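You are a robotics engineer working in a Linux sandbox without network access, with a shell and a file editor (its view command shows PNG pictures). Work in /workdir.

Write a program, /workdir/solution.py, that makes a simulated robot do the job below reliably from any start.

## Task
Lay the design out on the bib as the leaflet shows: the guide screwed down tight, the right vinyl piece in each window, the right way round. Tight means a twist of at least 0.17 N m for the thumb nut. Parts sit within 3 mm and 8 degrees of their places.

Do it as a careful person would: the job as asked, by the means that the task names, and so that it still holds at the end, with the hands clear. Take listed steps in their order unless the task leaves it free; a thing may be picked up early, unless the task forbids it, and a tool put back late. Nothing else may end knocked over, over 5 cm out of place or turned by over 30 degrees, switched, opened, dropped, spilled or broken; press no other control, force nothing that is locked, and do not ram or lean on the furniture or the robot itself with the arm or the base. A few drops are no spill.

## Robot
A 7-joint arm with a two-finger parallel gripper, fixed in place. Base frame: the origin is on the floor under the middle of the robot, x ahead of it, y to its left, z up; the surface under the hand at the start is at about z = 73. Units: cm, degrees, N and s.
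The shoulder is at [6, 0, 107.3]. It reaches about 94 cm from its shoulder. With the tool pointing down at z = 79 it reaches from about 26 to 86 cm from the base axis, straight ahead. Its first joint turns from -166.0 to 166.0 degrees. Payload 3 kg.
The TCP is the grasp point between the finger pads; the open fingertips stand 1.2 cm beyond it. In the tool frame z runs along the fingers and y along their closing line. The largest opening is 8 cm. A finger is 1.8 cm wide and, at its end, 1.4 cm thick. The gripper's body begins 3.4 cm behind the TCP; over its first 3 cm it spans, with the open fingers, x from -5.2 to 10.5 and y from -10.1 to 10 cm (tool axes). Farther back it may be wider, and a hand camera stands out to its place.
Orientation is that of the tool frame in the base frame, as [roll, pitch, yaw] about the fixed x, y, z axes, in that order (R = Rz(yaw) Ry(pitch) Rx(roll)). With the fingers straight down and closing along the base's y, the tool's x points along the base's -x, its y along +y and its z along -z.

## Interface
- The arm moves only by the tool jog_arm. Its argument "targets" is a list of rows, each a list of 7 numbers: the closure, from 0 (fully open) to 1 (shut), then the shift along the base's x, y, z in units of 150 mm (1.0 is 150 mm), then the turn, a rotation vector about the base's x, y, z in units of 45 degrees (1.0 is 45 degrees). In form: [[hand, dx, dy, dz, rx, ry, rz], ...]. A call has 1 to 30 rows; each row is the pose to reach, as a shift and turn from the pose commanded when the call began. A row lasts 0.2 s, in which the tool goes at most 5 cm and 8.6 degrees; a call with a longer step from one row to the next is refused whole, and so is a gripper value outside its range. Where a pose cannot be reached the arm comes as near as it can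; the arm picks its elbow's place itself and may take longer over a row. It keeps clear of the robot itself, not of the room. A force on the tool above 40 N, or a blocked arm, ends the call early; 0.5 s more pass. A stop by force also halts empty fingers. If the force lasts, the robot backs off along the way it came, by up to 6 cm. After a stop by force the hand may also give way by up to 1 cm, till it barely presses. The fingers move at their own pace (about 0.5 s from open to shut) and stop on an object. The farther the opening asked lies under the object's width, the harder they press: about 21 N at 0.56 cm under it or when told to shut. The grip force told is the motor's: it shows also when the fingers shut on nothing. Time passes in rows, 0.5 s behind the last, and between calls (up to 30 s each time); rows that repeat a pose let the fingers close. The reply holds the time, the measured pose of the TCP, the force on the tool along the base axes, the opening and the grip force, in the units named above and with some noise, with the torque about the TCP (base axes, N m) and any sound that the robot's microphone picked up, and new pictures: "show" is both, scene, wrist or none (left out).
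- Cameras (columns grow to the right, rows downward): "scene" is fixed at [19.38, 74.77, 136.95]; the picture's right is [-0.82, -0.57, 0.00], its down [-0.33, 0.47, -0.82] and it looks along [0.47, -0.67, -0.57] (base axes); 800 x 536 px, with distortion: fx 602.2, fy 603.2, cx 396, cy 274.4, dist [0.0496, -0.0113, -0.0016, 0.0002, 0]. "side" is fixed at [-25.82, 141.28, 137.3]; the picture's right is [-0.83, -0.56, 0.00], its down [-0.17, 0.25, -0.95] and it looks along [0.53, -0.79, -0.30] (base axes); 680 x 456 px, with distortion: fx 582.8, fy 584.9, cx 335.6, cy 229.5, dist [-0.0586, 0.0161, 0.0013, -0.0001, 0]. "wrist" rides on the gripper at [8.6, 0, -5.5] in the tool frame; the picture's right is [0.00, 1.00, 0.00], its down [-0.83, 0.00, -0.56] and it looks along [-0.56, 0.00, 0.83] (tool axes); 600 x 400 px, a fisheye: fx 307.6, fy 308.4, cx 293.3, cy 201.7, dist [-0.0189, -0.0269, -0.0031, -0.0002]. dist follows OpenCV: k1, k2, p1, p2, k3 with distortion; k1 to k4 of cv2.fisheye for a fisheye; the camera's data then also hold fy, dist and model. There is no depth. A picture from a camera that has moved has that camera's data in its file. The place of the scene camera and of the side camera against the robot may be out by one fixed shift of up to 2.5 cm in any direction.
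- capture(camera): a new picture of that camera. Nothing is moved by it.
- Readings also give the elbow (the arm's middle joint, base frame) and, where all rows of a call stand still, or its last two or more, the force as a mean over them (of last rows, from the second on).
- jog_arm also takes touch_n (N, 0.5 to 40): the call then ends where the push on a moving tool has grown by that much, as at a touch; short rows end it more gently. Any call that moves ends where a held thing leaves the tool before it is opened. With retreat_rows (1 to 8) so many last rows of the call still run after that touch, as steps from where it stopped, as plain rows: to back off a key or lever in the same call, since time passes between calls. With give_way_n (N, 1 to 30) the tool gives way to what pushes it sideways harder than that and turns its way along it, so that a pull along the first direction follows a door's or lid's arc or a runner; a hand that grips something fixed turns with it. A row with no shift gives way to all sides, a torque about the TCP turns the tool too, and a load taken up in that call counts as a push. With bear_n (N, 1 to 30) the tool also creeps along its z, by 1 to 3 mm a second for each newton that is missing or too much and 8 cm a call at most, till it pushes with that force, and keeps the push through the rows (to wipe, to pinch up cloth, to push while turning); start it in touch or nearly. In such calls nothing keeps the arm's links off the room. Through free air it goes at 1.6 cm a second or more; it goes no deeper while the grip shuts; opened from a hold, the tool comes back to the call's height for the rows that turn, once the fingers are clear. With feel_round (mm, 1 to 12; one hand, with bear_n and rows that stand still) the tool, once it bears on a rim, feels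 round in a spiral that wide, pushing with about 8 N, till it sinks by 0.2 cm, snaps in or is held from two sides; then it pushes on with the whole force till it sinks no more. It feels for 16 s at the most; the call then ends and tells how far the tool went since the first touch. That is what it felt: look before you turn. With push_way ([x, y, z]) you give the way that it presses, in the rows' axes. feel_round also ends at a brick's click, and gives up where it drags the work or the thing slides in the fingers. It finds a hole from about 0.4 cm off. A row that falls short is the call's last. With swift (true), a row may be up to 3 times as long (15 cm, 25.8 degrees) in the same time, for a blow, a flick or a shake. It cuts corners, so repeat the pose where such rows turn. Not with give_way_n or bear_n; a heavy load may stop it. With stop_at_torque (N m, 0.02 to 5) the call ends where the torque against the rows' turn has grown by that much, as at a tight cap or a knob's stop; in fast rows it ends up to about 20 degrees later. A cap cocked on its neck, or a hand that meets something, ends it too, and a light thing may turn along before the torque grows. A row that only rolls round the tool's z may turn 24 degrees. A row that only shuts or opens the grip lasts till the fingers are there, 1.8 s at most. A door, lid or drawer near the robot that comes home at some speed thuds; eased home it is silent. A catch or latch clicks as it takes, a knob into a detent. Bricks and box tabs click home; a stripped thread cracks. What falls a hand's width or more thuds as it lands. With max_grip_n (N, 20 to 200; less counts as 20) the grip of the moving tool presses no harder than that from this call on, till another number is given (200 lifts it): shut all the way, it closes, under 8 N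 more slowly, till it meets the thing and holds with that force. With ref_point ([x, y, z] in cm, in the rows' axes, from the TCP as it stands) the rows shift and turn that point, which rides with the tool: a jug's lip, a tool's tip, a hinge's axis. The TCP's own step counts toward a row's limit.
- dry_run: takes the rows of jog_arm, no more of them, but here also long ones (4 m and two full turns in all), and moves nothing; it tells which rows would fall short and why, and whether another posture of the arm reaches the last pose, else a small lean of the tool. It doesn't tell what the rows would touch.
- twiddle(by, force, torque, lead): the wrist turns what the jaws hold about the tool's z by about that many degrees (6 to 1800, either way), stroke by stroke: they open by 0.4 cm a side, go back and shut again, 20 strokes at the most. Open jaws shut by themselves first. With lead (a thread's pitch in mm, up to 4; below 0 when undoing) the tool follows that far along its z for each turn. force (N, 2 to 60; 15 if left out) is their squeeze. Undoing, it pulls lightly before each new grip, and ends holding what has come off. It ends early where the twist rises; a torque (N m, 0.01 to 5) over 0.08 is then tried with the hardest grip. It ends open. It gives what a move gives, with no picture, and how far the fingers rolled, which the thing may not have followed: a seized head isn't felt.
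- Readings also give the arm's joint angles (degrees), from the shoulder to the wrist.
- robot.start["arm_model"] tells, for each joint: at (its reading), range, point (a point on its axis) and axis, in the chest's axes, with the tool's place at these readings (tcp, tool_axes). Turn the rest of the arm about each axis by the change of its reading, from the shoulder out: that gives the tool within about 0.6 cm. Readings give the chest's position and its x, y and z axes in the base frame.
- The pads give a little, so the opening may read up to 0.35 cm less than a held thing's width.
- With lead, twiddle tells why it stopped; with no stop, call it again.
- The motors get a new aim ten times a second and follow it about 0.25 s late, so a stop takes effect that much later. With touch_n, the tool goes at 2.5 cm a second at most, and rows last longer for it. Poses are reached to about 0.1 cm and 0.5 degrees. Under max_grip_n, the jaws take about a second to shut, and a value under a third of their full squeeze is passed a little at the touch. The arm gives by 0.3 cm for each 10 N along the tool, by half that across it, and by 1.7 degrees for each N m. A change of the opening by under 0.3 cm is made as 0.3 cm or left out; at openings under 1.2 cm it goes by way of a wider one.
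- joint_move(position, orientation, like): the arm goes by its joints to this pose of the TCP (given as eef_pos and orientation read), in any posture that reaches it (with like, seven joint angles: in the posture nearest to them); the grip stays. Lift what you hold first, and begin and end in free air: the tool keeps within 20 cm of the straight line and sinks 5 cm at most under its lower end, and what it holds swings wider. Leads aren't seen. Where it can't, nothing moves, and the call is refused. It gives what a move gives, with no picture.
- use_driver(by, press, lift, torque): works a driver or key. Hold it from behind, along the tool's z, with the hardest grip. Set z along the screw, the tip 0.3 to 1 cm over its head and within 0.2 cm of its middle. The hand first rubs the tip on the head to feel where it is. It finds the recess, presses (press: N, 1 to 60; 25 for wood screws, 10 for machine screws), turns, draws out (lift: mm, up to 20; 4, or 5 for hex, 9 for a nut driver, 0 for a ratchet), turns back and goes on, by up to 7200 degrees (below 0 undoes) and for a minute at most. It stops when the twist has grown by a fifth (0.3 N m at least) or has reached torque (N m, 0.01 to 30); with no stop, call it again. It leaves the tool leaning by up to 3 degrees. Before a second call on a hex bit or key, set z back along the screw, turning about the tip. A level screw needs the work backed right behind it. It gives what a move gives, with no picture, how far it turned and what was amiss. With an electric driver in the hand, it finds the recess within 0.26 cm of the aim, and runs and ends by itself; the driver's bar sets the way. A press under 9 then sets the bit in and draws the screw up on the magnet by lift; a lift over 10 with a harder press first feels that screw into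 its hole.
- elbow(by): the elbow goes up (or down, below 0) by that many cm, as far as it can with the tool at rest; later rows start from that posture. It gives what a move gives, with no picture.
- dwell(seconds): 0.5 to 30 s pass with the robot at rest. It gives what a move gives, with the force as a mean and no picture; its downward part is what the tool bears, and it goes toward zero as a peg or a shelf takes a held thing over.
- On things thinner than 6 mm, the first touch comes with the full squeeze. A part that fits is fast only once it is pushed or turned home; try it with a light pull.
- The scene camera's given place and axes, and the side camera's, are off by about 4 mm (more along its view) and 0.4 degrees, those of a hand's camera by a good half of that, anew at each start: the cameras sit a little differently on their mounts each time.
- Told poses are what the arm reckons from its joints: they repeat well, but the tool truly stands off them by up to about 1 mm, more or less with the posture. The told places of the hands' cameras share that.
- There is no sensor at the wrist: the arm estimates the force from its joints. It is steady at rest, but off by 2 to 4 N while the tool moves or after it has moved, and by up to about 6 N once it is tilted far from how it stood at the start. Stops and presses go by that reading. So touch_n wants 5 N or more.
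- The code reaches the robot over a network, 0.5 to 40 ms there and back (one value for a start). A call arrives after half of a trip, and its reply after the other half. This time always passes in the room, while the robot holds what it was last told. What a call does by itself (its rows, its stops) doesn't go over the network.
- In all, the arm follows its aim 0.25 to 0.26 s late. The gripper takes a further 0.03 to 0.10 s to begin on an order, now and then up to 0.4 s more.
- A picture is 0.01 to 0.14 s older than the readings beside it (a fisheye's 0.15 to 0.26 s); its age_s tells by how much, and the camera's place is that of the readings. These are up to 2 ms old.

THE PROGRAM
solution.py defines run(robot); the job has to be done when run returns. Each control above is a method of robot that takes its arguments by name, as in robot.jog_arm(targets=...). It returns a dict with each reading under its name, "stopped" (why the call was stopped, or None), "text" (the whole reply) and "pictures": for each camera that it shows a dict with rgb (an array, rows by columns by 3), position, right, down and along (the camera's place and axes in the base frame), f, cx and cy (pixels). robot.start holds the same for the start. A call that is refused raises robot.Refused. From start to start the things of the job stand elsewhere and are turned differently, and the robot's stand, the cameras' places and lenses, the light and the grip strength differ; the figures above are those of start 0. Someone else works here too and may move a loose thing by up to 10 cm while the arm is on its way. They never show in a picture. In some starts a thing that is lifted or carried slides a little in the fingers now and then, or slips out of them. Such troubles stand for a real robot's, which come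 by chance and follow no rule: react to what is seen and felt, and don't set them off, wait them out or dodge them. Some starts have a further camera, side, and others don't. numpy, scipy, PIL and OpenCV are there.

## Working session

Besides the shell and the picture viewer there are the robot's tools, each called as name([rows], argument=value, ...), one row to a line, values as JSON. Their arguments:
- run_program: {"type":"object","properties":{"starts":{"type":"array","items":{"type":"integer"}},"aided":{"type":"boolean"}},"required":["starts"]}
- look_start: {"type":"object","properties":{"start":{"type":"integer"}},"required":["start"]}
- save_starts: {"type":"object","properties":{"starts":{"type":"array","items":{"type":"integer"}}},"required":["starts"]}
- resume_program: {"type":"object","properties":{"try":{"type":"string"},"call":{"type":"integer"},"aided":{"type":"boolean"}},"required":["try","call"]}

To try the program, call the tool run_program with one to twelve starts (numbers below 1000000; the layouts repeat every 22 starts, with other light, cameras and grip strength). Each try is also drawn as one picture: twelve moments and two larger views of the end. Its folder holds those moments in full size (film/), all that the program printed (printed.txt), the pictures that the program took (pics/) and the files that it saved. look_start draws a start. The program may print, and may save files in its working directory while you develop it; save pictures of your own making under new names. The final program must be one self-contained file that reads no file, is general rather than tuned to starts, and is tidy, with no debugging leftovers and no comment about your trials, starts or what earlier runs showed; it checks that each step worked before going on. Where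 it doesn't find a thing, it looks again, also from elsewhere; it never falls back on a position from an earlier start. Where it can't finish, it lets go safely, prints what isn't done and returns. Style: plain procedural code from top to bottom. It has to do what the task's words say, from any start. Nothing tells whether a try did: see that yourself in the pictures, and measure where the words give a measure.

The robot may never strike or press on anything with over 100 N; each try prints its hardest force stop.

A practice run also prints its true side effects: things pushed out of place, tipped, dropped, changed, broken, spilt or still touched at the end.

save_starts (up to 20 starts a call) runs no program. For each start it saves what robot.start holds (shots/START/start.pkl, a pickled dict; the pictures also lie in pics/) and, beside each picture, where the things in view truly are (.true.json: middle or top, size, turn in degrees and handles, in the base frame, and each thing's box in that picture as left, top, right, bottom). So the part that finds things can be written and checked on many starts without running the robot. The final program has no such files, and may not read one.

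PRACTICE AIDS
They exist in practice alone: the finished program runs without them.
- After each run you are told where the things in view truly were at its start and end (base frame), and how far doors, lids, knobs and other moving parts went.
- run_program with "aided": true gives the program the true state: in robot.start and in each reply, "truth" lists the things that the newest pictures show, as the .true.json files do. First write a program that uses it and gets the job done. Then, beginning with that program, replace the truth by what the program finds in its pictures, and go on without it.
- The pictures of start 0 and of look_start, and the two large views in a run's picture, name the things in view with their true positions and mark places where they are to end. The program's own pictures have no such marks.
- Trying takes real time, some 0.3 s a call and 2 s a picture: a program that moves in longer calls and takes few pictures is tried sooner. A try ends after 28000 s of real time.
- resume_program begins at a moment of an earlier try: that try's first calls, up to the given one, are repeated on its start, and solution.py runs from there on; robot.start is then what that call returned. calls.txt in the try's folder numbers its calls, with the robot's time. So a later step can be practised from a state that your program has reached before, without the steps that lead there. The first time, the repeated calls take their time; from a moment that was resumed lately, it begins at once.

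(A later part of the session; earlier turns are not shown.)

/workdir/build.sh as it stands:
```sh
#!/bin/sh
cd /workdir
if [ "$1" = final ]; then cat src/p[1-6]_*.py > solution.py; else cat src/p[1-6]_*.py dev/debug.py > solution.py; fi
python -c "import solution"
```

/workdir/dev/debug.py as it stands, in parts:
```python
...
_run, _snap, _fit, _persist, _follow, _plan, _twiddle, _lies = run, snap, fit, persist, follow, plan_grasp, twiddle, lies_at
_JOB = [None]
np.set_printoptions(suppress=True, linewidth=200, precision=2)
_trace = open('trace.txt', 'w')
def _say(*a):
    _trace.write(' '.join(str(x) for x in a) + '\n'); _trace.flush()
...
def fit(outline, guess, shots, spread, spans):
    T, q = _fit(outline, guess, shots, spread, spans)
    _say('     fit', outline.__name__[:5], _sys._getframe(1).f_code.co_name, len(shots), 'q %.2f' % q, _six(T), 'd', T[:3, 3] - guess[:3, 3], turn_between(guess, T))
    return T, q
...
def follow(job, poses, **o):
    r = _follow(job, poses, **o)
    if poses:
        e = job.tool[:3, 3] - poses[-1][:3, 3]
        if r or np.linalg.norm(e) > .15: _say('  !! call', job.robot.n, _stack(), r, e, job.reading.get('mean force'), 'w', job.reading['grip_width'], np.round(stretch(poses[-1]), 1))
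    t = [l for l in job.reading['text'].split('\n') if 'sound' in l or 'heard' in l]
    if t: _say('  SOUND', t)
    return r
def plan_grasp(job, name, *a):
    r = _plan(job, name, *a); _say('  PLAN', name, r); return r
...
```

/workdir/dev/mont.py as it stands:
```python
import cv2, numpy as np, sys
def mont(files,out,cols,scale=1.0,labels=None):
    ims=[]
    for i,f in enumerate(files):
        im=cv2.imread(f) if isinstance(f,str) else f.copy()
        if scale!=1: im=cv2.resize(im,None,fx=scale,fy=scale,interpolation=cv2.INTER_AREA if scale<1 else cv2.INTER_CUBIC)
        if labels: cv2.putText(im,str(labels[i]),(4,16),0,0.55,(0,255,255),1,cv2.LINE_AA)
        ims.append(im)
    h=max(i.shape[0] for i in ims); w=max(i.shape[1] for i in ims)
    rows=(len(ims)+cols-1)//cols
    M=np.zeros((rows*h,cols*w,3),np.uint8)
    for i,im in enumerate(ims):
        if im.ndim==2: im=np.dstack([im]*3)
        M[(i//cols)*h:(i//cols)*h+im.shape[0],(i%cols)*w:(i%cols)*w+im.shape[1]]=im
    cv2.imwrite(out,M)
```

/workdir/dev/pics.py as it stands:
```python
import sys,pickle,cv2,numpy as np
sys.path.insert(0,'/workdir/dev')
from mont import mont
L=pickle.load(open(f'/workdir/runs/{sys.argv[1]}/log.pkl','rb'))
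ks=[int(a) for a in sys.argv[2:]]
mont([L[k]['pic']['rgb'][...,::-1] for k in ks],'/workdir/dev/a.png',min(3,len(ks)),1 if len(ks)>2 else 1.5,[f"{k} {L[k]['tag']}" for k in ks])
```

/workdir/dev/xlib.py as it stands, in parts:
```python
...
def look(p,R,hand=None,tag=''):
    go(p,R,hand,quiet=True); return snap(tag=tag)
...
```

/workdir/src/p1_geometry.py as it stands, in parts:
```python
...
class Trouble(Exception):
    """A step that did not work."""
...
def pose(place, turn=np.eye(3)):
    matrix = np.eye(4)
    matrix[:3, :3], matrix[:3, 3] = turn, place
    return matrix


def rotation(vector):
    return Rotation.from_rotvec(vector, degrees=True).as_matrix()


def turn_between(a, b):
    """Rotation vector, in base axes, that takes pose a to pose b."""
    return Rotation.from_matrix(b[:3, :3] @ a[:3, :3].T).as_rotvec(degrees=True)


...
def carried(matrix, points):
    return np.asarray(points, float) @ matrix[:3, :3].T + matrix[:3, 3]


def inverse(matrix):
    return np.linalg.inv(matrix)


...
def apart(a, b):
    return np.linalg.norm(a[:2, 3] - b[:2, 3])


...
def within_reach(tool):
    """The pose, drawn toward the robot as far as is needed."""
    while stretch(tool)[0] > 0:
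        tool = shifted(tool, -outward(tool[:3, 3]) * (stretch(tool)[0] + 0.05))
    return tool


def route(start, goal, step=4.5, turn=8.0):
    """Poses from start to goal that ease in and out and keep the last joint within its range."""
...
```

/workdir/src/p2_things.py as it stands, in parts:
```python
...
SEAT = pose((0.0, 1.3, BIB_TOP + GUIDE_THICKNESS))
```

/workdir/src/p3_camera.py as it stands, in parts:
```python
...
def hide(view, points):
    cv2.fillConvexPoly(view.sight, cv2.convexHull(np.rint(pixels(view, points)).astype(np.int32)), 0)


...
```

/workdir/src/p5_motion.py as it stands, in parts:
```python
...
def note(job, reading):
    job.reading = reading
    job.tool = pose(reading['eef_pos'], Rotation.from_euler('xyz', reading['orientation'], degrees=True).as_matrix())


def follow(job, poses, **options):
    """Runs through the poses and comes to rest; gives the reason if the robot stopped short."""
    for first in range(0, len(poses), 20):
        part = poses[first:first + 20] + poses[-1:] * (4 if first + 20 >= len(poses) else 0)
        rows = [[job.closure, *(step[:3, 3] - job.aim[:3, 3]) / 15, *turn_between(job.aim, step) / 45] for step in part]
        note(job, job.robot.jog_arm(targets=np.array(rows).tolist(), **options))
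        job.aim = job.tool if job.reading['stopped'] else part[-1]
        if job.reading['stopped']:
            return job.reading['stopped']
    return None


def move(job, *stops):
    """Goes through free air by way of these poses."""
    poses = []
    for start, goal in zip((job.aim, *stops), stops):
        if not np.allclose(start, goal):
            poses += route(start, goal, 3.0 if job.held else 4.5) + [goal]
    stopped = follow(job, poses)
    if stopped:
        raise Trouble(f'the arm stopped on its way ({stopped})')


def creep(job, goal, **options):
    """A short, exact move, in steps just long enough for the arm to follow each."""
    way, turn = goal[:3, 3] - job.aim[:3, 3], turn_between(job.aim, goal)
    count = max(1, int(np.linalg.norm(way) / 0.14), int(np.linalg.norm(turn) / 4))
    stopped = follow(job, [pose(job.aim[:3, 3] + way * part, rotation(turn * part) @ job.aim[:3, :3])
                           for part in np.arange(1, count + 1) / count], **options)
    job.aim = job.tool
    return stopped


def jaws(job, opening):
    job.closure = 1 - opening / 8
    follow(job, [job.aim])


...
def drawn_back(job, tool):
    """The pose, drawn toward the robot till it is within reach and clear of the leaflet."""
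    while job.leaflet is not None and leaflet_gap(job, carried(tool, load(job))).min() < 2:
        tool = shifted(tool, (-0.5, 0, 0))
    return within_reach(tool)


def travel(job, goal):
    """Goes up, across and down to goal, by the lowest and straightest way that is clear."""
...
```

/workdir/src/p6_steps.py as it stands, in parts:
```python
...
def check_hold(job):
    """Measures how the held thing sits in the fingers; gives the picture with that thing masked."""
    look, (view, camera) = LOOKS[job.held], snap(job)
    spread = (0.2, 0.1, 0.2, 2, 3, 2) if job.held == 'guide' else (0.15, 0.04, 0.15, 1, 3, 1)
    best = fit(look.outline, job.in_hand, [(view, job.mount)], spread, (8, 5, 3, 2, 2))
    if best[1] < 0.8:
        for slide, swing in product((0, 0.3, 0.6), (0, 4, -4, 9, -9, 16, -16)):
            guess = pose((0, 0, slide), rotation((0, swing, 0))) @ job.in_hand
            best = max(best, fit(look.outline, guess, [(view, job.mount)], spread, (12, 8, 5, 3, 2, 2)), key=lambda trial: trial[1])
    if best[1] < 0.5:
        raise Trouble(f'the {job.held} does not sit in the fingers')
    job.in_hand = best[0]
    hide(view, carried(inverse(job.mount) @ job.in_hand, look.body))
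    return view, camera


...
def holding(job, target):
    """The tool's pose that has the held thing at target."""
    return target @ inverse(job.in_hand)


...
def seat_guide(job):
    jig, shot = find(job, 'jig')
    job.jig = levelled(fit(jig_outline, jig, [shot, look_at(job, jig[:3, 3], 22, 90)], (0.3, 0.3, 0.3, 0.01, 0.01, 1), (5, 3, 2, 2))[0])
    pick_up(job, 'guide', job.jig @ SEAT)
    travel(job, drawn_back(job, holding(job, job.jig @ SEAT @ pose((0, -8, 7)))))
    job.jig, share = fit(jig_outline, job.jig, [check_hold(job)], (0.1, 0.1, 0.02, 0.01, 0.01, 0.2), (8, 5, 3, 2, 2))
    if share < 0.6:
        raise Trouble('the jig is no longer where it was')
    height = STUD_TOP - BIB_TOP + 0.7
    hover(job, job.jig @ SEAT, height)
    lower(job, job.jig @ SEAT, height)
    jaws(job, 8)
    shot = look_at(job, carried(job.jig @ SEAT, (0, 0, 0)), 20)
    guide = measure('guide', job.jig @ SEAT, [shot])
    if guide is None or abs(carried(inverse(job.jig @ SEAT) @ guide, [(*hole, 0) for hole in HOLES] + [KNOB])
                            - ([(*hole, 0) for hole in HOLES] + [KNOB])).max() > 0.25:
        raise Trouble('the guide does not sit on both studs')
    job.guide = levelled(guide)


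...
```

```bash
cd /workdir && python - <<'E'
import re
p='src/p5_motion.py'; s=open(p).read()
a=s.index('def follow('); b=s.index('def jaws(')
s=s[:a]+'''def follow(job, poses, **options):
    """Runs through the poses and comes to rest; gives the reason if the robot stopped short."""
    goal = poses[-1]
    rows = [[job.closure, *(step[:3, 3] - job.aim[:3, 3]) / 15, *turn_between(job.aim, step) / 45]
            for step in poses + [goal] * 4]
    note(job, job.robot.jog_arm(targets=np.array(rows).tolist(), **options))
    arrived = np.linalg.norm((goal - job.tool)[:3, 3]) < 0.2 and np.linalg.norm(turn_between(job.tool, goal)) < 1.2
    job.aim = goal if arrived and not job.reading['stopped'] else job.tool
    return job.reading['stopped']


def move(job, *stops):
    """Goes through free air by way of these poses."""
    for goal in stops:
        poses = [job.aim]
        while not np.allclose(poses[-1], goal):
            poses = route(job.aim, goal, 3.0 if job.held else 4.5)[:26]
            stopped = follow(job, poses)
            if stopped:
                raise Trouble(f'the arm stopped on its way ({stopped})')
            if np.linalg.norm((poses[-1] - job.tool)[:3, 3]) > 5:
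                raise Trouble('the arm does not get there')


def creep(job, goal, **options):
    """A short, exact move, in steps just long enough for the arm to follow each."""
    way, turn = goal[:3, 3] - job.aim[:3, 3], turn_between(job.aim, goal)
    count = int(np.clip(max(np.linalg.norm(way) / 0.14, np.linalg.norm(turn) / 4), 1, 26))
    stopped = follow(job, [pose(job.aim[:3, 3] + way * part, rotation(turn * part) @ job.aim[:3, :3])
                           for part in np.arange(1, count + 1) / count], **options)
    job.aim = job.tool
    return stopped


'''+s[b:]
open(p,'w').write(s)
p='src/p6_steps.py'; s=open(p).read()
s=s.replace('''    hide(view, carried(inverse(job.mount) @ job.in_hand, look.body))
''','''    if job.held != 'guide':
        hide(view, carried(inverse(job.mount) @ job.in_hand, look.body))
''')
s=s.replace('''    travel(job, drawn_back(job, holding(job, job.jig @ SEAT @ pose((0, -8, 7)))))
    job.jig, share = fit(jig_outline, job.jig, [check_hold(job)], (0.1, 0.1, 0.02, 0.01, 0.01, 0.2), (8, 5, 3, 2, 2))
    if share < 0.6:
''','''    travel(job, within_reach(holding(job, job.jig @ SEAT @ pose((0, 0, 7)))))
    jig, share = fit(jig_outline, job.jig, [check_hold(job)], (0.1, 0.1, 0.02, 0.01, 0.01, 0.2), (5, 3, 2, 2))
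    if share < 0.5 or apart(jig, job.jig) > 0.2:
''')
open(p,'w').write(s)
p='dev/debug.py'; s=open(p).read()
s=s.replace('''    t = [l for l in job.reading['text'].split('\\n') if 'sound' in l or 'heard' in l]
    if t: _say('  SOUND', t)
''','''    t = [l for l in job.reading['text'].split('\\n') if not l.startswith(_STD)]
    if t: _say('  TEXT', t)
''').replace("_JOB = [None]","_JOB = [None]\n_STD = ('clock', 'eef_pos', 'orientation', 'ft_force', 'mean force', 'moment', 'grip_width', 'finger_force', 'joint', 'elbow', 'chest')")
open(p,'w').write(s)
E
./build.sh
```

```text
(no output)
```

run_program(starts=[1], aided=true)

```text
start 1: the program crashed; ended at 1086 s after 395 calls; force stops 0; side effects: none; picture: runs/018_start1/film.png
truly, at the start (base frame, cm): pressing jig middle [70.9, 9.8, 75.0], turned -87.0 degrees; vinyl letter middle [42.1, -11.8, 74.0], turned -77.0 degrees; vinyl letter middle [49.7, -10.4, 74.0], turned -177.0 degrees; vinyl heart motif middle [67.4, -13.6, 74.5], turned 103.0 degrees; vinyl letter middle [75.7, -13.4, 74.5], turned 13.0 degrees; vinyl letter middle [75.2, -33.1, 74.5], turned -45.0 degrees; vinyl diamond motif middle [83.2, -29.7, 74.5], turned -148.0 degrees; vinyl letter middle [72.0, -21.5, 74.5], turned 156.0 degrees; vinyl flower motif middle [78.2, -19.9, 74.5], turned 47.0 degrees; placement guide middle [69.6, 46.4, 75.0], turned 178.0 degrees; thumb nut middle [61.0, 32.8, 74.2], turned 138.0 degrees; thumb nut middle [74.2, 33.9, 74.2], turned 88.0 degrees
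truly, at the end (base frame, cm): pressing jig middle [70.9, 9.9, 75.0], turned -87.0 degrees; vinyl letter middle [42.1, -11.8, 74.0], turned -77.0 degrees; vinyl letter middle [49.7, -10.4, 74.0], turned -177.0 degrees; vinyl heart motif middle [67.4, -13.6, 74.5], turned 103.0 degrees; vinyl letter middle [75.7, -13.4, 74.5], turned 13.0 degrees; vinyl letter middle [75.2, -33.1, 74.5], turned -45.0 degrees; vinyl diamond motif middle [83.2, -29.7, 74.5], turned -148.0 degrees; vinyl letter middle [72.0, -21.5, 74.5], turned 155.0 degrees; vinyl flower motif middle [78.2, -19.9, 74.5], turned 47.0 degrees; placement guide middle [72.3, 10.1, 76.9], turned -86.0 degrees; thumb nut middle [67.0, -0.5, 76.5], turned 77.0 degrees; thumb nut middle [65.8, 19.8, 76.5], turned 96.0 degrees; vinyl ring motif middle [66.4, -30.2, 74.5], turned -85.0 degrees; transfer tray middle [70.0, -23.0, 73.6], turned -90.0 degrees; vinyl star motif middle [59.2, -23.0, 74.5], turned -98.0 degrees
Mishap: the guide does not sit on both studs.
Mishap: the guide is nowhere to be seen.
Mishap: the nut is not down on the guide.
Mishap: the arm does not get there.
Mishap: the arm does not get there.
Mishap: the arm does not get there.
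Mishap: the arm does not get there.
Mishap: the arm does not get there.
Mishap: the arm does not get there.
Stopped, as it went wrong six times. Not done: the L, the U, the C, the K, the Y, the flower, the heart, the diamond
Traceback (most recent call last):
  File "solution.py", line 1059, in run
    _run(_Spy(robot))
    ~~~~^^^^^^^^^^^^^
  File "solution.py", line 1005, in run
    move(job, within_reach(shifted(job.aim, UP * (DESK + 24 - job.aim[2, 3]))))
    ~~~~^^^^^^^^^^^^^^^^^^^^^^^^^^^^^^^^^^^^^^^^^^^^^^^^^^^^^^^^^^^^^^^^^^^^^^^
  File "solution.py", line 534, in move
    raise Trouble('the arm does not get there')
<run_path>.Trouble: the arm does not get there
```

```bash
cd /workdir && grep -n "" runs/018_start1/trace.txt | cut -c1-260 | sed -n '18,200p' | grep -v "calibrate" | head -120
```

```text
18:     fit guide measure 1 q 0.99 [ 69.67  46.48  73.91   0.15   0.   177.84] d [ 0.01 -0.05 -0.02] [-0.14  0.1  -0.06]
20:     fit guide measure 1 q 0.98 [ 69.67  46.54  73.93  -0.01  -0.01 177.8 ] d [0.   0.01 0.  ] [ 0.02  0.11 -0.1 ]
22:     fit guide measure 1 q 0.99 [ 69.67  46.5   73.92  -0.02   0.02 177.89] d [ 0.   -0.03 -0.01] [ 0.03  0.07 -0.01]
24:     fit guide measure 1 q 0.99 [ 69.61  46.55  73.93  -0.07   0.05 177.85] d [-0.06  0.02 -0.01] [ 0.08  0.04 -0.05]
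26:     fit guide measure 1 q 0.99 [ 69.61  46.52  73.92  -0.25  -0.01 177.91] d [-0.06 -0.01 -0.01] [0.26 0.1  0.01]
28:     fit guide measure 1 q 0.98 [ 69.61  46.49  73.93  -0.17  -0.07 177.84] d [-0.06 -0.04 -0.01] [ 0.18  0.16 -0.06]
30:     fit guide measure 1 q 1.00 [ 69.63  46.49  73.95  -0.06  -0.09 177.86] d [-0.04 -0.04  0.02] [ 0.07  0.19 -0.04]
32:     fit guide measure 1 q 0.99 [ 69.6   46.48  73.9    0.03  -0.22 177.85] d [-0.07 -0.05 -0.03] [-0.01  0.32 -0.05]
33:== seat_guide () call 47 clock 78.8
34:#17 call 52 seat_guide>find>spot>look_at [  71.61    9.98   89.18  179.6   -10.2  -171.3 ] w 7.99
35:     fit jig_o measure 1 q 0.95 [ 70.88   9.83  73.07  -0.05   0.01 -86.96] d [0.08 0.02 0.07] [0.01 0.05 1.04]
36:#18 call 55 seat_guide>look_at [ 70.7   11.18  87.27 179.7  -10.   -81.3 ] w 7.99
37:     fit jig_o seat_guide 2 q 0.97 [ 70.88   9.83  73.07  -0.05   0.01 -86.95] d [ 0.   -0.   -0.01] [ 0.   -0.    0.01]
38:#19 call 59 seat_guide>pick_up>find>spot>look_at [  67.52   44.99   88.17  179.8    -9.8  -143.5 ] w 7.99
39:     fit guide measure 1 q 0.99 [ 69.62  46.5   73.92   0.01  -0.09 178.01] d [-0.04 -0.03  0.22] [-0.    0.09 -1.99]
40:  PLAN guide (230, 0)
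41:#20 call 63 seat_guide>pick_up [  69.42   39.78   81.32  179.7    -0.3  -132.  ] w 3.0
42:     fit guide measure 1 q 1.00 [ 69.63  46.51  73.93   0.01  -0.07 178.06] d [0.   0.01 0.01] [-0.   -0.03  0.05]
43:     fit guide pick_up 2 q 0.99 [ 69.63  46.5   73.93   0.08  -0.09 178.03] d [0.   0.   0.02] [-0.07  0.    0.03]
44:#21 call 66 seat_guide>pick_up [  69.4    39.74   77.85  179.7    -0.3  -132.  ] w 3.0
45:     fit guide measure 1 q 0.98 [ 69.61  46.47  73.95  -0.02  -0.03 178.05] d [-0.01 -0.03  0.02] [ 0.1  -0.07  0.02]
46:     fit guide pick_up 2 q 0.99 [ 69.62  46.49  73.94  -0.04  -0.04 178.06] d [-0.01 -0.01  0.01] [ 0.12 -0.06  0.02]
47:#22 call 71 seat_guide>pick_up>check_hold [  69.42   39.64   76.79 -179.7     0.   -131.7 ] w 1.75
48:     fit guide check_hold 1 q 0.97 [ -5.22   4.38   1.32 179.14   0.87  50.12] d [ 0.01  0.03 -0.07] [-0.62 -0.2  -0.11]
49:#23 call 74 seat_guide>check_hold [  78.98   10.27   84.2  -179.     -0.2   -37.1 ] w 1.75
50:     fit guide check_hold 1 q 0.96 [ -5.22   4.38   1.32 179.16   0.79  50.16] d [ 0. -0.  0.] [ 0.08 -0.04  0.03]
51:     fit jig_o seat_guide 1 q 0.78 [ 70.88   9.79  73.08   0.     0.   -86.92] d [-0.   -0.04  0.01] [ 0.   -0.    0.03]
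52:#24 call 77 seat_guide>hover>check_hold [  79.     10.24   81.14 -178.9     0.2   -36.6 ] w 1.75
53:     fit guide check_hold 1 q 0.97 [ -5.22   4.38   1.32 179.14   0.77  50.16] d [-0.  0.  0.] [ 0.01 -0.03  0.  ]
54:#25 call 80 seat_guide>hover>check_hold [  79.01   10.23   79.71 -178.9     0.2   -36.6 ] w 1.75
55:     fit guide check_hold 1 q 0.97 [ -5.22   4.38   1.32 179.16   0.77  50.15] d [ 0. -0.  0.] [ 0.01  0.02 -0.01]
56:#26 call 88 seat_guide>look_at [  74.02   10.23   88.06  179.7   -10.   -171.7 ] w 7.99
57:     fit guide measure 1 q 0.06 [ 72.28   9.86  75.53  -0.45  -1.56 -87.43] d [ 0.1  -0.04 -0.28] [-1.58  0.37 -0.49]
58:PRINT Mishap: the guide does not sit on both studs.
59:#27 call 92 seat_guide>find>spot>look_at [  70.69    9.31   89.18  179.6    -4.9  -111.5 ] w 7.99
60:     fit jig_o measure 1 q 0.92 [ 71.01   9.89  73.1   -0.48   0.16 -86.58] d [0.14 0.06 0.1 ] [ 0.12  0.5  -2.58]
61:#28 call 95 seat_guide>look_at [  70.81   11.25   87.25 -179.9    -9.9   -81.9 ] w 7.99
62:     fit jig_o seat_guide 2 q 0.89 [ 71.03   9.89  73.07  -0.48   0.16 -86.59] d [ 0.02  0.01 -0.02] [ 0.   -0.   -0.01]
63:#29 call 99 seat_guide>pick_up>find>spot>look_at [  72.23    9.99   90.02  179.9    -4.9  -111.7 ] w 7.99
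64:#30 call 102 seat_guide>pick_up>find>spot>look_at [ 72.3    9.87  90.04 179.7   -4.9  128.3 ] w 7.99
65:#31 call 106 seat_guide>pick_up>find>survey [  41.96  -20.95   99.99  179.6   -14.8  -160.2 ] w 7.99
66:#32 call 108 seat_guide>pick_up>find>survey [  41.96    7.06   99.98  179.9   -14.9  -160.3 ] w 7.99
67:#33 call 110 seat_guide>pick_up>find>survey [  41.96   34.99   99.94  179.9   -14.9  -160.3 ] w 7.99
68:#34 call 112 seat_guide>pick_up>find>survey [  41.94   61.99   99.93  179.9   -14.9  -160.3 ] w 7.99
69:#35 call 114 seat_guide>pick_up>find>survey [  56.35   55.76   99.97  179.9    -9.9  -160.  ] w 7.99
70:#36 call 116 seat_guide>pick_up>find>survey [  61.98   35.01   99.96  179.9    -9.9  -160.1 ] w 7.99
71:#37 call 118 seat_guide>pick_up>find>survey [  61.97    7.01   99.97  179.9    -9.9  -160.1 ] w 7.99
72:#38 call 120 seat_guide>pick_up>find>survey [  62.    -20.95   99.92  179.9    -9.9  -160.  ] w 7.99
73:#39 call 124 seat_guide>pick_up>find>spot>look_at [ 70.92  10.43  89.94 179.9  -10.   -21.8 ] w 7.99
74:#40 call 128 seat_guide>pick_up>find>survey [ 41.98 -44.93  99.93 179.7  -14.9  159.8 ] w 7.99
75:#41 call 130 seat_guide>pick_up>find>survey [ 42.03 -16.98  99.95 179.9  -14.9  159.7 ] w 7.99
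76:#42 call 132 seat_guide>pick_up>find>survey [ 41.96  10.99  99.95 179.9  -14.9  159.7 ] w 7.99
77:#43 call 134 seat_guide>pick_up>find>survey [ 41.97  38.04  99.95 179.9  -14.9  159.7 ] w 7.99
78:#44 call 136 seat_guide>pick_up>find>survey [ 62.05  38.01  99.96 179.8  -10.   159.6 ] w 7.99
79:#45 call 138 seat_guide>pick_up>find>survey [ 62.    11.01  99.93 179.8  -10.   159.6 ] w 7.99
80:#46 call 140 seat_guide>pick_up>find>survey [ 62.01 -16.94  99.93 179.8  -10.   159.6 ] w 7.99
81:#47 call 142 seat_guide>pick_up>find>survey [ 61.96 -44.93  99.97 179.8  -10.   159.6 ] w 7.99
82:#48 call 146 seat_guide>pick_up>find>spot>look_at [  73.46   10.15   90.03 -179.9    -9.8  -171.8 ] w 7.99
83:#49 call 150 seat_guide>pick_up>find>survey [ 41.97 -32.97  99.98 180.   -14.6  179.9 ] w 7.99
84:#50 call 152 seat_guide>pick_up>find>survey [ 42.01  -4.99  99.95 179.9  -14.7  179.9 ] w 7.99
85:#51 call 154 seat_guide>pick_up>find>survey [ 41.98  23.02  99.96 179.9  -14.7  179.9 ] w 7.99
86:#52 call 156 seat_guide>pick_up>find>survey [ 41.98  50.03  99.96 179.9  -14.7  179.9 ] w 7.99
87:#53 call 158 seat_guide>pick_up>find>survey [ 61.95  49.98  99.96 179.9   -9.8  179.9 ] w 7.99
88:#54 call 160 seat_guide>pick_up>find>survey [ 61.96  23.02  99.94 179.9   -9.8  179.9 ] w 7.99
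89:#55 call 162 seat_guide>pick_up>find>survey [ 61.99  -4.97  99.9  179.9   -9.8  179.9 ] w 7.99
90:#56 call 164 seat_guide>pick_up>find>survey [ 62.   -32.99  99.96 179.9   -9.8  179.9 ] w 7.99
91:PRINT Mishap: the guide is nowhere to be seen.
92:#57 call 168 seat_guide>find>spot>look_at [ 70.64  10.42  89.23 179.8   -4.9  128.2 ] w 7.99
93:     fit jig_o measure 1 q 0.91 [ 70.99   9.93  73.11  -0.34  -0.01 -86.76] d [-0.02  0.04  0.11] [-0.02  0.34  1.24]
94:#58 call 171 seat_guide>look_at [ 70.76  11.28  87.25 179.9   -9.8  -81.7 ] w 7.99
95:     fit jig_o seat_guide 2 q 0.86 [ 70.99   9.91  73.09  -0.34  -0.   -86.73] d [-0.   -0.01 -0.02] [ 0.   -0.    0.03]
96:#59 call 175 seat_guide>pick_up>find>spot>look_at [ 72.26   9.88  90.05 179.9   -5.   128.2 ] w 7.99
97:#60 call 180 seat_guide>pick_up>find>spot>look_at [ 70.94  10.34  90.01 179.8   -9.8  -21.9 ] w 7.99
98:  TEXT ['heard: thud']
99:#61 call 184 seat_guide>pick_up>find>survey [  41.99  -20.99  100.    179.9   -14.4  -160.1 ] w 7.99
100:#62 call 186 seat_guide>pick_up>find>survey [  41.99    6.99  100.06  179.7   -14.7  -160.1 ] w 7.99
101:#63 call 188 seat_guide>pick_up>find>survey [  41.98   35.01  100.06  179.7   -14.7  -160.1 ] w 7.99
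102:#64 call 190 seat_guide>pick_up>find>survey [  42.     61.96  100.01  179.7   -14.7  -160.1 ] w 7.99
103:#65 call 192 seat_guide>pick_up>find>survey [  56.37   55.75  100.   -179.9    -9.7  -160.2 ] w 7.99
104:#66 call 194 seat_guide>pick_up>find>survey [  62.     35.02  100.01  179.8    -9.7  -160.2 ] w 7.99
105:#67 call 196 seat_guide>pick_up>find>survey [  61.97    7.02  100.06  179.8    -9.7  -160.2 ] w 7.99
106:#68 call 198 seat_guide>pick_up>find>survey [  62.    -20.98  100.01  179.8    -9.7  -160.2 ] w 7.99
107:#69 call 202 seat_guide>pick_up>find>spot>look_at [  73.48   10.15   89.99  179.9    -9.8  -171.7 ] w 7.99
108:#70 call 206 seat_guide>pick_up>find>spot>look_at [ 43.85 -22.76  87.92 179.7   -9.8  148.7 ] w 7.99
109:     fit guide measure 1 q 0.99 [ 42.52 -22.11  74.14  -2.2    1.98 133.69] d [-0.24  0.04  0.44] [ 0.05 -2.95  1.73]
110:  PLAN guide (230, 0)
111:#71 call 210 seat_guide>pick_up [  37.58  -26.81   81.3   179.8     0.4  -176.6 ] w 2.95
112:     fit guide measure 1 q 1.00 [ 42.5  -22.12  74.15  -2.22   2.15 133.69] d [-0.02 -0.    0.01] [-0.11 -0.14  0.  ]
113:     fit guide pick_up 2 q 0.99 [ 42.51 -22.11  74.14  -2.29   2.09 133.7 ] d [-0.01 -0.   -0.  ] [-0.02 -0.15  0.02]
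114:#72 call 213 seat_guide>pick_up [  37.58  -26.79   77.78  179.8     0.4  -176.6 ] w 2.95
115:     fit guide measure 1 q 0.98 [ 42.5  -22.1   74.15  -2.16   2.08 133.71] d [-0.01  0.01  0.01] [-0.09  0.1   0.  ]
116:     fit guide pick_up 2 q 0.99 [ 42.5  -22.11  74.16  -2.15   2.09 133.71] d [-0.01 -0.    0.02] [-0.1  0.1 -0. ]
117:#73 call 218 seat_guide>pick_up>check_hold [  37.58  -26.8    76.75 -179.7    -0.1  -176.  ] w 1.8
118:     fit guide check_hold 1 q 0.97 [ -5.19   4.4    1.09 177.69  -1.8   49.78] d [ 0.02  0.05 -0.24] [ 0.1  -2.93 -0.54]
119:#74 call 221 seat_guide>check_hold [ 79.07  10.41  84.14 179.8   -3.3  -36.5 ] w 1.8
120:     fit guide check_hold 1 q 0.97 [ -5.19   4.4    1.12 177.83  -1.82  49.75] d [0.01 0.   0.02] [ 0.1   0.09 -0.02]
121:     fit jig_o seat_guide 1 q 0.66 [ 71.03   9.72  73.05  -0.    -0.   -86.41] d [ 0.03 -0.19 -0.04] [-0.    0.    0.32]
122:#75 call 224 seat_guide>hover>check_hold [ 79.04  10.39  81.15 179.9   -2.9  -36.5 ] w 1.8
123:     fit guide check_hold 1 q 0.97 [ -5.19   4.4    1.13 177.85  -1.82  49.74] d [-0.    0.    0.01] [ 0.02  0.02 -0.02]
124:#76 call 227 seat_guide>hover>check_hold [ 79.09  10.39  79.74 179.9   -2.9  -36.5 ] w 1.8
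125:     fit guide check_hold 1 q 0.97 [ -5.18   4.41   1.13 177.91  -1.81  49.71] d [0. 0. 0.] [ 0.03  0.05 -0.03]
126:#77 call 235 seat_guide>look_at [  74.1    10.29   88.08 -179.8    -9.9  -171.6 ] w 7.99
127:     fit guide measure 1 q 0.99 [ 72.26   9.98  75.76   0.14   0.08 -86.81] d [-0.04 -0.01 -0.07] [ 0.08 -0.14 -0.07]
128:== fasten ((-10.2, -5.8),) call 235 clock 424.7
129:#78 call 239 fasten>inspect>look_at [  68.74   20.8    84.13 -179.9    -9.7  -161.6 ] w 7.99
130:     fit guide remeasure_guide 1 q 0.99 [ 72.28   9.98  75.77   0.07   0.01 -86.82] d [ 0.02 -0.    0.01] [ 0.02 -0.07 -0.01]
131:     fit nut_o measure 1 q 0.24 [ 65.87  19.85  76.45   0.66   0.32 -86.81] d [-0.03  0.01  0.38] [ 0.36 -0.64 -0.01]
132:#79 call 243 fasten>pick_up>find>spot>look_at [  74.2    33.96   83.65  179.8    -9.8  -153.4 ] w 7.99
133:     fit nut_o measure 1 q 0.90 [74.24 33.95 73.51  1.24 -2.31  0.  ] d [0.03 0.05 0.21] [ 1.24 -2.31  0.03]
134:  PLAN nut (50, 0)
135:#80 call 247 fasten>pick_up [  74.13   33.97   81.04 -180.      0.1  -129.8 ] w 3.6
136:     fit nut_o measure 1 q 0.96 [74.2  33.92 73.56  1.22 -0.83  0.08] d [-0.03 -0.03  0.05] [-0.03  1.48  0.07]
137:     fit nut_o pick_up 2 q 0.95 [74.24 33.94 73.52  1.13 -2.13  0.  ] d [ 0.   -0.01  0.01] [-0.11  0.19 -0.  ]
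138:#81 call 250 fasten>pick_up [  74.16   33.94   77.59 -180.      0.1  -129.8 ] w 3.6
139:     fit nut_o measure 1 q 1.00 [74.21 33.92 73.58  0.45 -1.65 -0.01] d [-0.03 -0.02  0.06] [-0.68  0.47 -0.04]
140:     fit nut_o pick_up 2 q 0.99 [74.19 33.89 73.61  0.51 -1.4  -0.05] d [-0.05 -0.05  0.09] [-0.61  0.73 -0.08]
141:#82 call 255 fasten>pick_up>check_hold [  74.12   33.89   76.72  180.      0.1  -130.3 ] w 2.38
142:     fit nut_o check_hold 1 q 1.00 [  -0.08    0.02    1.7  -179.52    0.8  -130.24] d [-0.08  0.02  0.1 ] [ 0.3  -0.98  0.  ]
143:#83 call 258 fasten>hover>check_hold [  65.91   19.77   80.91  179.9    -1.2  -117.3 ] w 2.38
144:     fit nut_o check_hold 1 q 1.00 [  -0.05    0.03    1.67 -178.5     0.65 -130.25] d [ 0.03  0.01 -0.04] [-0.77 -0.69 -0.02]
```

```bash
cd /workdir && python dev/pics.py 018_start1 25 26 27 31 60 61; sed -n 78,90p runs/018_start1/calls.txt
```

```text
78 133.0 s jog_arm
79 134.7 s jog_arm
80 134.8 s capture
81 136.3 s jog_arm
82 140.6 s jog_arm
83 142.3 s jog_arm
84 147.0 s jog_arm
85 148.9 s jog_arm
86 150.6 s jog_arm
87 155.7 s jog_arm
88 155.7 s capture
89 158.2 s jog_arm
90 159.7 s jog_arm
```

View /workdir/dev/a.png

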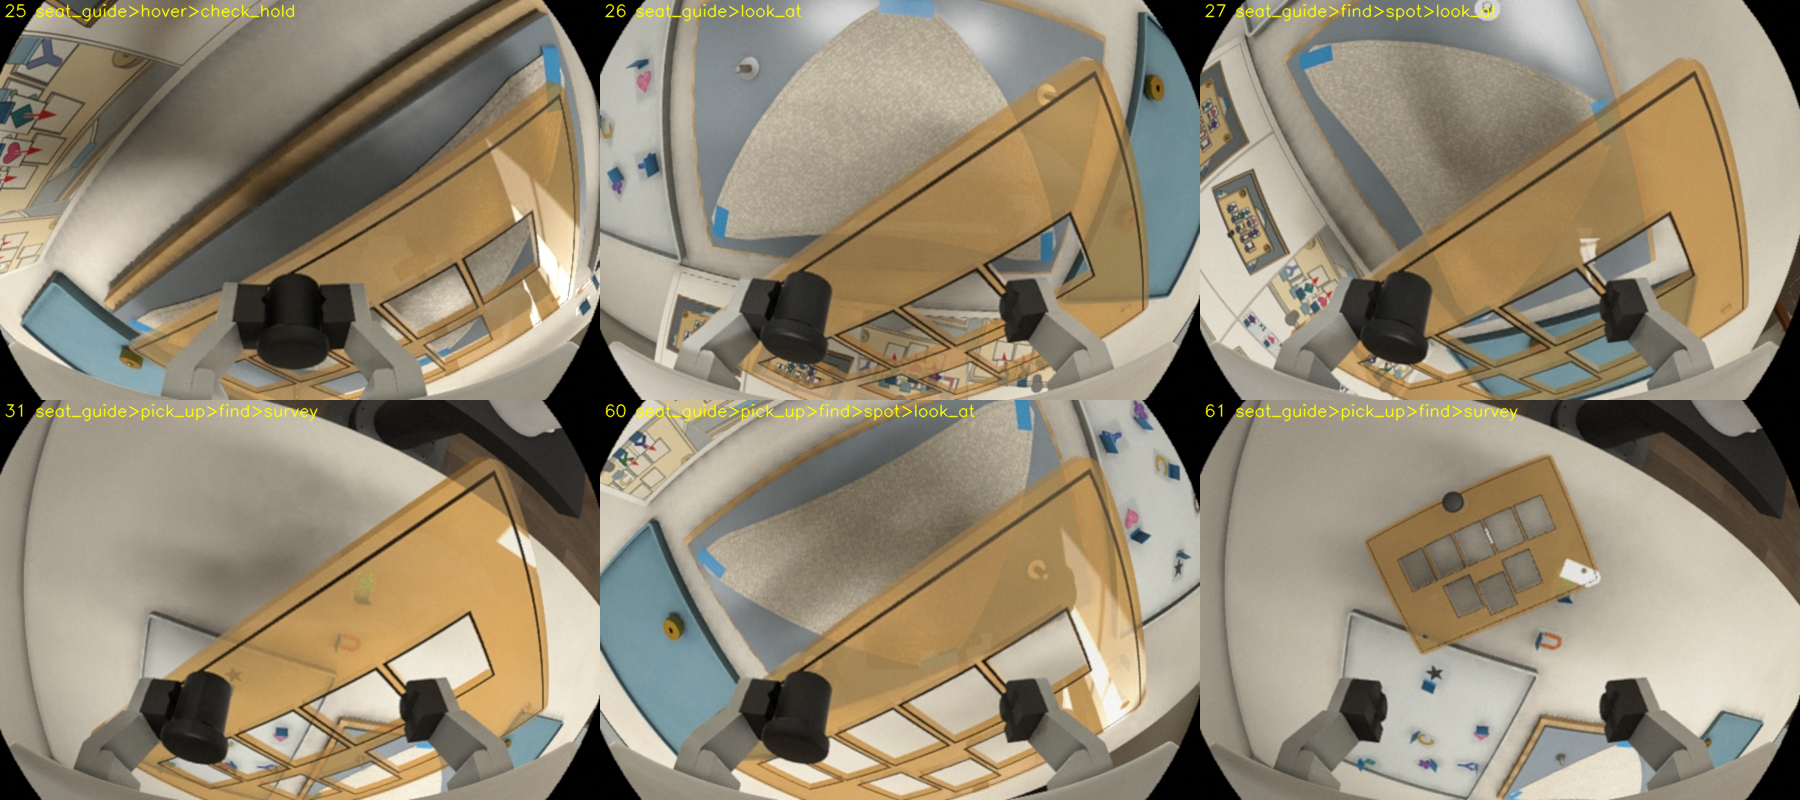

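```bash
cd /workdir && grep -n "" runs/018_start1/trace.txt | cut -c1-300 | sed -n '145,260p' | grep -v "pick_up"
```

```text
145:#84 call 261 fasten>hover>check_hold [  65.93   19.83   79.38 -179.7    -1.7  -117.3 ] w 2.38
146:     fit nut_o check_hold 1 q 1.00 [  -0.05    0.02    1.69 -179.54   -0.01 -130.25] d [ 0.01 -0.    0.02] [0.17 1.23 0.  ]
147:     fit guide remeasure_guide 1 q 0.99 [ 72.26  10.01  75.81   0.05   0.03 -86.86] d [-0.02  0.03  0.03] [ 0.03 -0.05 -0.04]
148:#85 call 269 fasten>inspect>look_at [  68.79   20.78   84.22 -179.9    -9.7  -161.7 ] w 7.99
149:     fit guide remeasure_guide 1 q 0.97 [ 72.25   9.98  75.76   0.05   0.02 -86.8 ] d [-0.01 -0.03 -0.05] [ 0.02 -0.05  0.05]
150:     fit nut_o measure 1 q 0.74 [ 66.22  19.94  75.86   4.66   2.45 -86.74] d [ 0.31  0.06 -0.58] [ 2.71 -4.51  0.02]
151:  TW (1800, 0.19) 1080.0 None [ 65.88  19.83  77.2  179.6    0.2   62.5 ]
152:  TW (1800, 0.19) 1080.0 None [  65.84   19.81   77.02 -179.7     0.     61.4 ]
153:  TW (1800, 0.19) 11.0 the twist at the wrist rose to the torque asked for [  65.82   19.8    77.03  180.      0.   -130.6 ]
154:  TW (60, 0.26) 60.0 None [ 65.8   19.83  77.06 179.9   -0.2  169.2 ]
155:#86 call 282 fasten>inspect>look_at [  68.68   20.76   84.32  179.9   -10.   -161.8 ] w 7.99
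156:     fit guide remeasure_guide 1 q 0.98 [ 72.23  10.1   75.76   0.06   0.01 -86.12] d [-0.02  0.13  0.  ] [ 0.01 -0.05  0.68]
157:     fit nut_o measure 1 q 0.92 [ 65.81  19.83  75.93   1.92   0.53 -86.12] d [ 0.06 -0.05  0.17] [ 0.66 -1.88 -0.  ]
158:  LIES nut True
159:== fasten ((10.2, -5.8),) call 282 clock 657.2
160:#87 call 286 fasten>inspect>look_at [  70.1    -0.54   84.19 -180.     -9.6   179.7 ] w 7.99
161:     fit guide remeasure_guide 1 q 0.99 [ 72.21  10.05  75.79   0.04  -0.02 -86.06] d [-0.02 -0.05  0.03] [-0.02 -0.04  0.07]
162:     fit nut_o measure 1 q 0.22 [ 67.21  -0.6   75.45   0.12   0.41 -86.12] d [ 0.08 -0.13 -0.63] [ 0.41 -0.1   0.  ]
164:     fit nut_o measure 1 q 0.84 [61.12 32.91 73.29  2.82 -4.31 -0.11] d [ 0.09  0.14 -0.01] [ 2.81 -4.31 -0.01]
165:  PLAN nut (90, 0)
167:     fit nut_o measure 1 q 0.96 [60.97 32.79 73.61  2.18 -0.98  0.21] d [-0.15 -0.12  0.32] [-0.64  3.33  0.3 ]
170:     fit nut_o measure 1 q 1.00 [60.96 32.78 73.55  1.3  -0.79  0.49] d [-0.04 -0.07  0.01] [-1.37  2.21  0.08]
173:     fit nut_o check_hold 1 q 1.00 [  -0.06    0.01    1.56 -178.95    0.07  -90.05] d [0.   0.01 0.01] [-0.13 -1.05 -0.  ]
174:#92 call 305 fasten>hover>check_hold [  67.03   -0.51   80.81  180.     -1.2  -135.7 ] w 2.38
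175:     fit nut_o check_hold 1 q 1.00 [  -0.12    0.01    1.59 -178.81    0.08  -90.05] d [-0.05 -0.    0.03] [ 0.01 -0.14 -0.  ]
176:#93 call 308 fasten>hover>check_hold [  66.98   -0.58   79.36  180.     -1.2  -136.2 ] w 2.38
177:     fit nut_o check_hold 1 q 0.93 [  -0.07    0.02    1.56 -178.93   -0.38  -90.06] d [ 0.05  0.01 -0.03] [-0.46  0.12 -0.01]
178:     fit guide remeasure_guide 1 q 0.94 [ 72.23  10.07  75.8    0.    -0.01 -86.11] d [0.02 0.02 0.01] [-0.01 -0.   -0.05]
179:#94 call 316 fasten>inspect>look_at [ 70.18  -0.46  84.26 179.8  -10.   180.  ] w 7.97
180:     fit guide remeasure_guide 1 q 0.98 [ 72.22  10.11  75.81   0.04  -0.01 -85.96] d [-0.01  0.04  0.01] [-0.   -0.04  0.15]
181:     fit nut_o measure 1 q 0.68 [ 67.39  -0.51  75.83   4.06  -0.21 -86.11] d [ 0.25 -0.01 -0.6 ] [ 0.07 -4.06  0.01]
182:  TW (1800, 0.19) 1080.0 None [ 67.05  -0.51  77.17 179.6   -0.8   44.1 ]
183:  TW (1800, 0.19) 900.0 None [ 66.98  -0.54  77.04 179.3   -0.5   43.6 ]
184:  TW (1800, 0.19) 699.0 None [  66.97   -0.52   77.08 -179.7    -0.2   -95.  ]
185:  TW (1800, 0.19) 291.0 the twist at the wrist rose to the torque asked for [  66.93   -0.52   77.08 -180.      0.7  -153.5 ]
186:  TW (60, 0.26) 60.0 None [ 66.94  -0.5   77.12 179.4    0.2  146.5 ]
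187:#95 call 330 fasten>inspect>look_at [ 70.2   -0.57  84.3  180.    -9.7  179.3 ] w 7.99
188:     fit guide remeasure_guide 1 q 0.98 [ 72.17  10.07  75.8    0.02   0.02 -86.31] d [-0.05 -0.03 -0.  ] [ 0.02 -0.02 -0.35]
189:     fit nut_o measure 1 q 0.64 [ 67.18  -0.51  75.5    4.39   0.14 -86.31] d [ 0.15 -0.03 -0.3 ] [ 0.42 -4.37  0.  ]
190:  LIES nut False
191:PRINT Mishap: the nut is not down on the guide.
192:#96 call 335 fasten>inspect>look_at [  68.53    2.1    84.25 -179.8    -9.8  -120.5 ] w 7.99
193:     fit guide remeasure_guide 1 q 0.97 [ 72.18  10.07  75.82   0.01   0.   -86.42] d [ 0.01 -0.    0.01] [ 0.   -0.01 -0.1 ]
194:     fit nut_o measure 1 q 0.66 [ 67.11  -0.27  75.33   2.84   2.81 -86.25] d [ 0.08  0.21 -0.79] [ 2.98 -2.65 -0.01]
195:  TW (1800, 0.19) 2.0 the twist at the wrist rose to the torque asked for [  67.03   -0.48   77.51 -180.      0.4  -149.6 ]
196:  TW (60, 0.26) 60.0 None [ 66.99  -0.55  77.52 179.6    0.3  150.5 ]
197:#97 call 346 fasten>inspect>look_at [  68.55    2.12   84.25  179.9   -10.   -120.4 ] w 7.99
198:     fit guide remeasure_guide 1 q 0.97 [ 72.19  10.06  75.81   0.01   0.01 -86.3 ] d [ 0.   -0.01 -0.  ] [ 0.01 -0.01  0.12]
199:     fit nut_o measure 1 q 0.80 [ 66.99  -0.54  75.9    1.04   1.43 -86.28] d [-0.07 -0.05  0.08] [ 1.5  -0.94  0.  ]
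200:  LIES nut True
201:== lay_piece ('L',) call 346 clock 1022.4
203:  TEXT ['out of reach, approached as far as the arm can: row 11 (row 11: joint 1 at its end (1 is at the shoulder); short by 2.7 cm and 6.0 degrees)']
204:PRINT Mishap: the arm does not get there.
206:  TEXT ['out of reach, approached as far as the arm can: row 2 (row 2: joint 1 at its end (1 is at the shoulder); short by 0.8 cm and 5.0 degrees)']
207:PRINT Mishap: the arm does not get there.
209:  TEXT ['out of reach, approached as far as the arm can: row 2 (row 2: joint 1 at its end (1 is at the shoulder); short by 0.6 cm and 5.0 degrees)']
210:PRINT Mishap: the arm does not get there.
212:     fit outli measure 1 q 0.90 [ 75.26 -33.07  73.65   1.26  -1.33 -46.53] d [ 0.09 -0.17  0.35] [-0.15 -1.82  3.48]
213:  PLAN L (180, 0)
215:  TEXT ['out of reach, approached as far as the arm can: row 2 (row 2: joint 1 at its end (1 is at the shoulder); short by 1.0 cm and 5.0 degrees)']
217:  TEXT ['out of reach, approached as far as the arm can: row 1 (row 1: joint 1 at its end (1 is at the shoulder); short by 1.0 cm and 5.0 degrees)']
219:  TEXT ['out of reach, approached as far as the arm can: row 1 (row 1: joint 1 at its end (1 is at the shoulder); short by 2.2 cm and 5.0 degrees)']
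221:     fit outli measure 1 q 0.84 [ 75.2  -33.04  73.53   0.42   0.55 -46.09] d [-0.06  0.03 -0.12] [0.78 1.9  0.44]
224:  TEXT ['out of reach, approached as far as the arm can: row 1 (row 1: joint 1 at its end (1 is at the shoulder); short by 1.0 cm and 5.0 degrees)']
226:  TEXT ['out of reach, approached as far as the arm can: row 1 (row 1: joint 1 at its end (1 is at the shoulder); short by 1.0 cm and 5.0 degrees)']
228:  TEXT ['out of reach, approached as far as the arm can: row 1 (row 1: joint 1 at its end (1 is at the shoulder); short by 2.6 cm and 3.0 degrees)']
229:PRINT Mishap: the arm does not get there.
231:  TEXT ['out of reach, approached as far as the arm can: row 2 (row 2: joint 1 at its end (1 is at the shoulder); short by 0.2 cm and 4.0 degrees)']
233:  TEXT ['out of reach, approached as far as the arm can: row 2 (row 2: joint 1 at its end (1 is at the shoulder); short by 0.2 cm and 5.0 degrees)']
235:  TEXT ['out of reach, approached as far as the arm can: row 2 (row 2: joint 1 at its end (1 is at the shoulder); short by 0.2 cm and 5.0 degrees)']
237:     fit outli measure 1 q 0.78 [ 75.27 -32.98  73.56   0.87   0.45 -46.58] d [ 0.01 -0.15  0.26] [ 0.92 -0.35  3.41]
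238:  PLAN L (180, 0)
240:  TEXT ['out of reach, approached as far as the arm can: row 1 (row 1: joint 1 at its end (1 is at the shoulder); short by 0.6 cm and 6.0 degrees)']
242:  TEXT ['out of reach, approached as far as the arm can: row 1 (row 1: joint 1 at its end (1 is at the shoulder); short by 0.6 cm and 6.0 degrees)']
244:  TEXT ['out of reach, approached as far as the arm can: row 1 (row 1: joint 1 at its end (1 is at the shoulder); short by 1.7 cm and 5.0 degrees)']
246:     fit outli measure 1 q 0.82 [ 75.22 -33.06  73.55   0.44   0.9  -46.04] d [-0.06 -0.08 -0.01] [0.03 0.61 0.55]
249:  TEXT ['out of reach, approached as far as the arm can: row 1 (row 1: joint 1 at its end (1 is at the shoulder); short by 0.6 cm and 6.0 degrees)']
251:  TEXT ['out of reach, approached as far as the arm can: row 1 (row 1: joint 1 at its end (1 is at the shoulder); short by 0.6 cm and 5.0 degrees)']
253:  TEXT ['out of reach, approached as far as the arm can: row 1 (row 1: joint 1 at its end (1 is at the shoulder); short by 3.3 cm and 5.0 degrees)']
254:PRINT Mishap: the arm does not get there.
256:  TEXT ['out of reach, approached as far as the arm can: row 2 (row 2: joint 1 at its end (1 is at the shoulder); short by 0.2 cm and 5.0 degrees)']
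258:  TEXT ['out of reach, approached as far as the arm can: row 2 (row 2: joint 1 at its end (1 is at the shoulder); short by 0.2 cm and 6.0 degrees)']
260:  TEXT ['out of reach, approached as far as the arm can: row 2 (row 2: joint 1 at its end (1 is at the shoulder); short by 0.2 cm and 5.0 degrees)']
```

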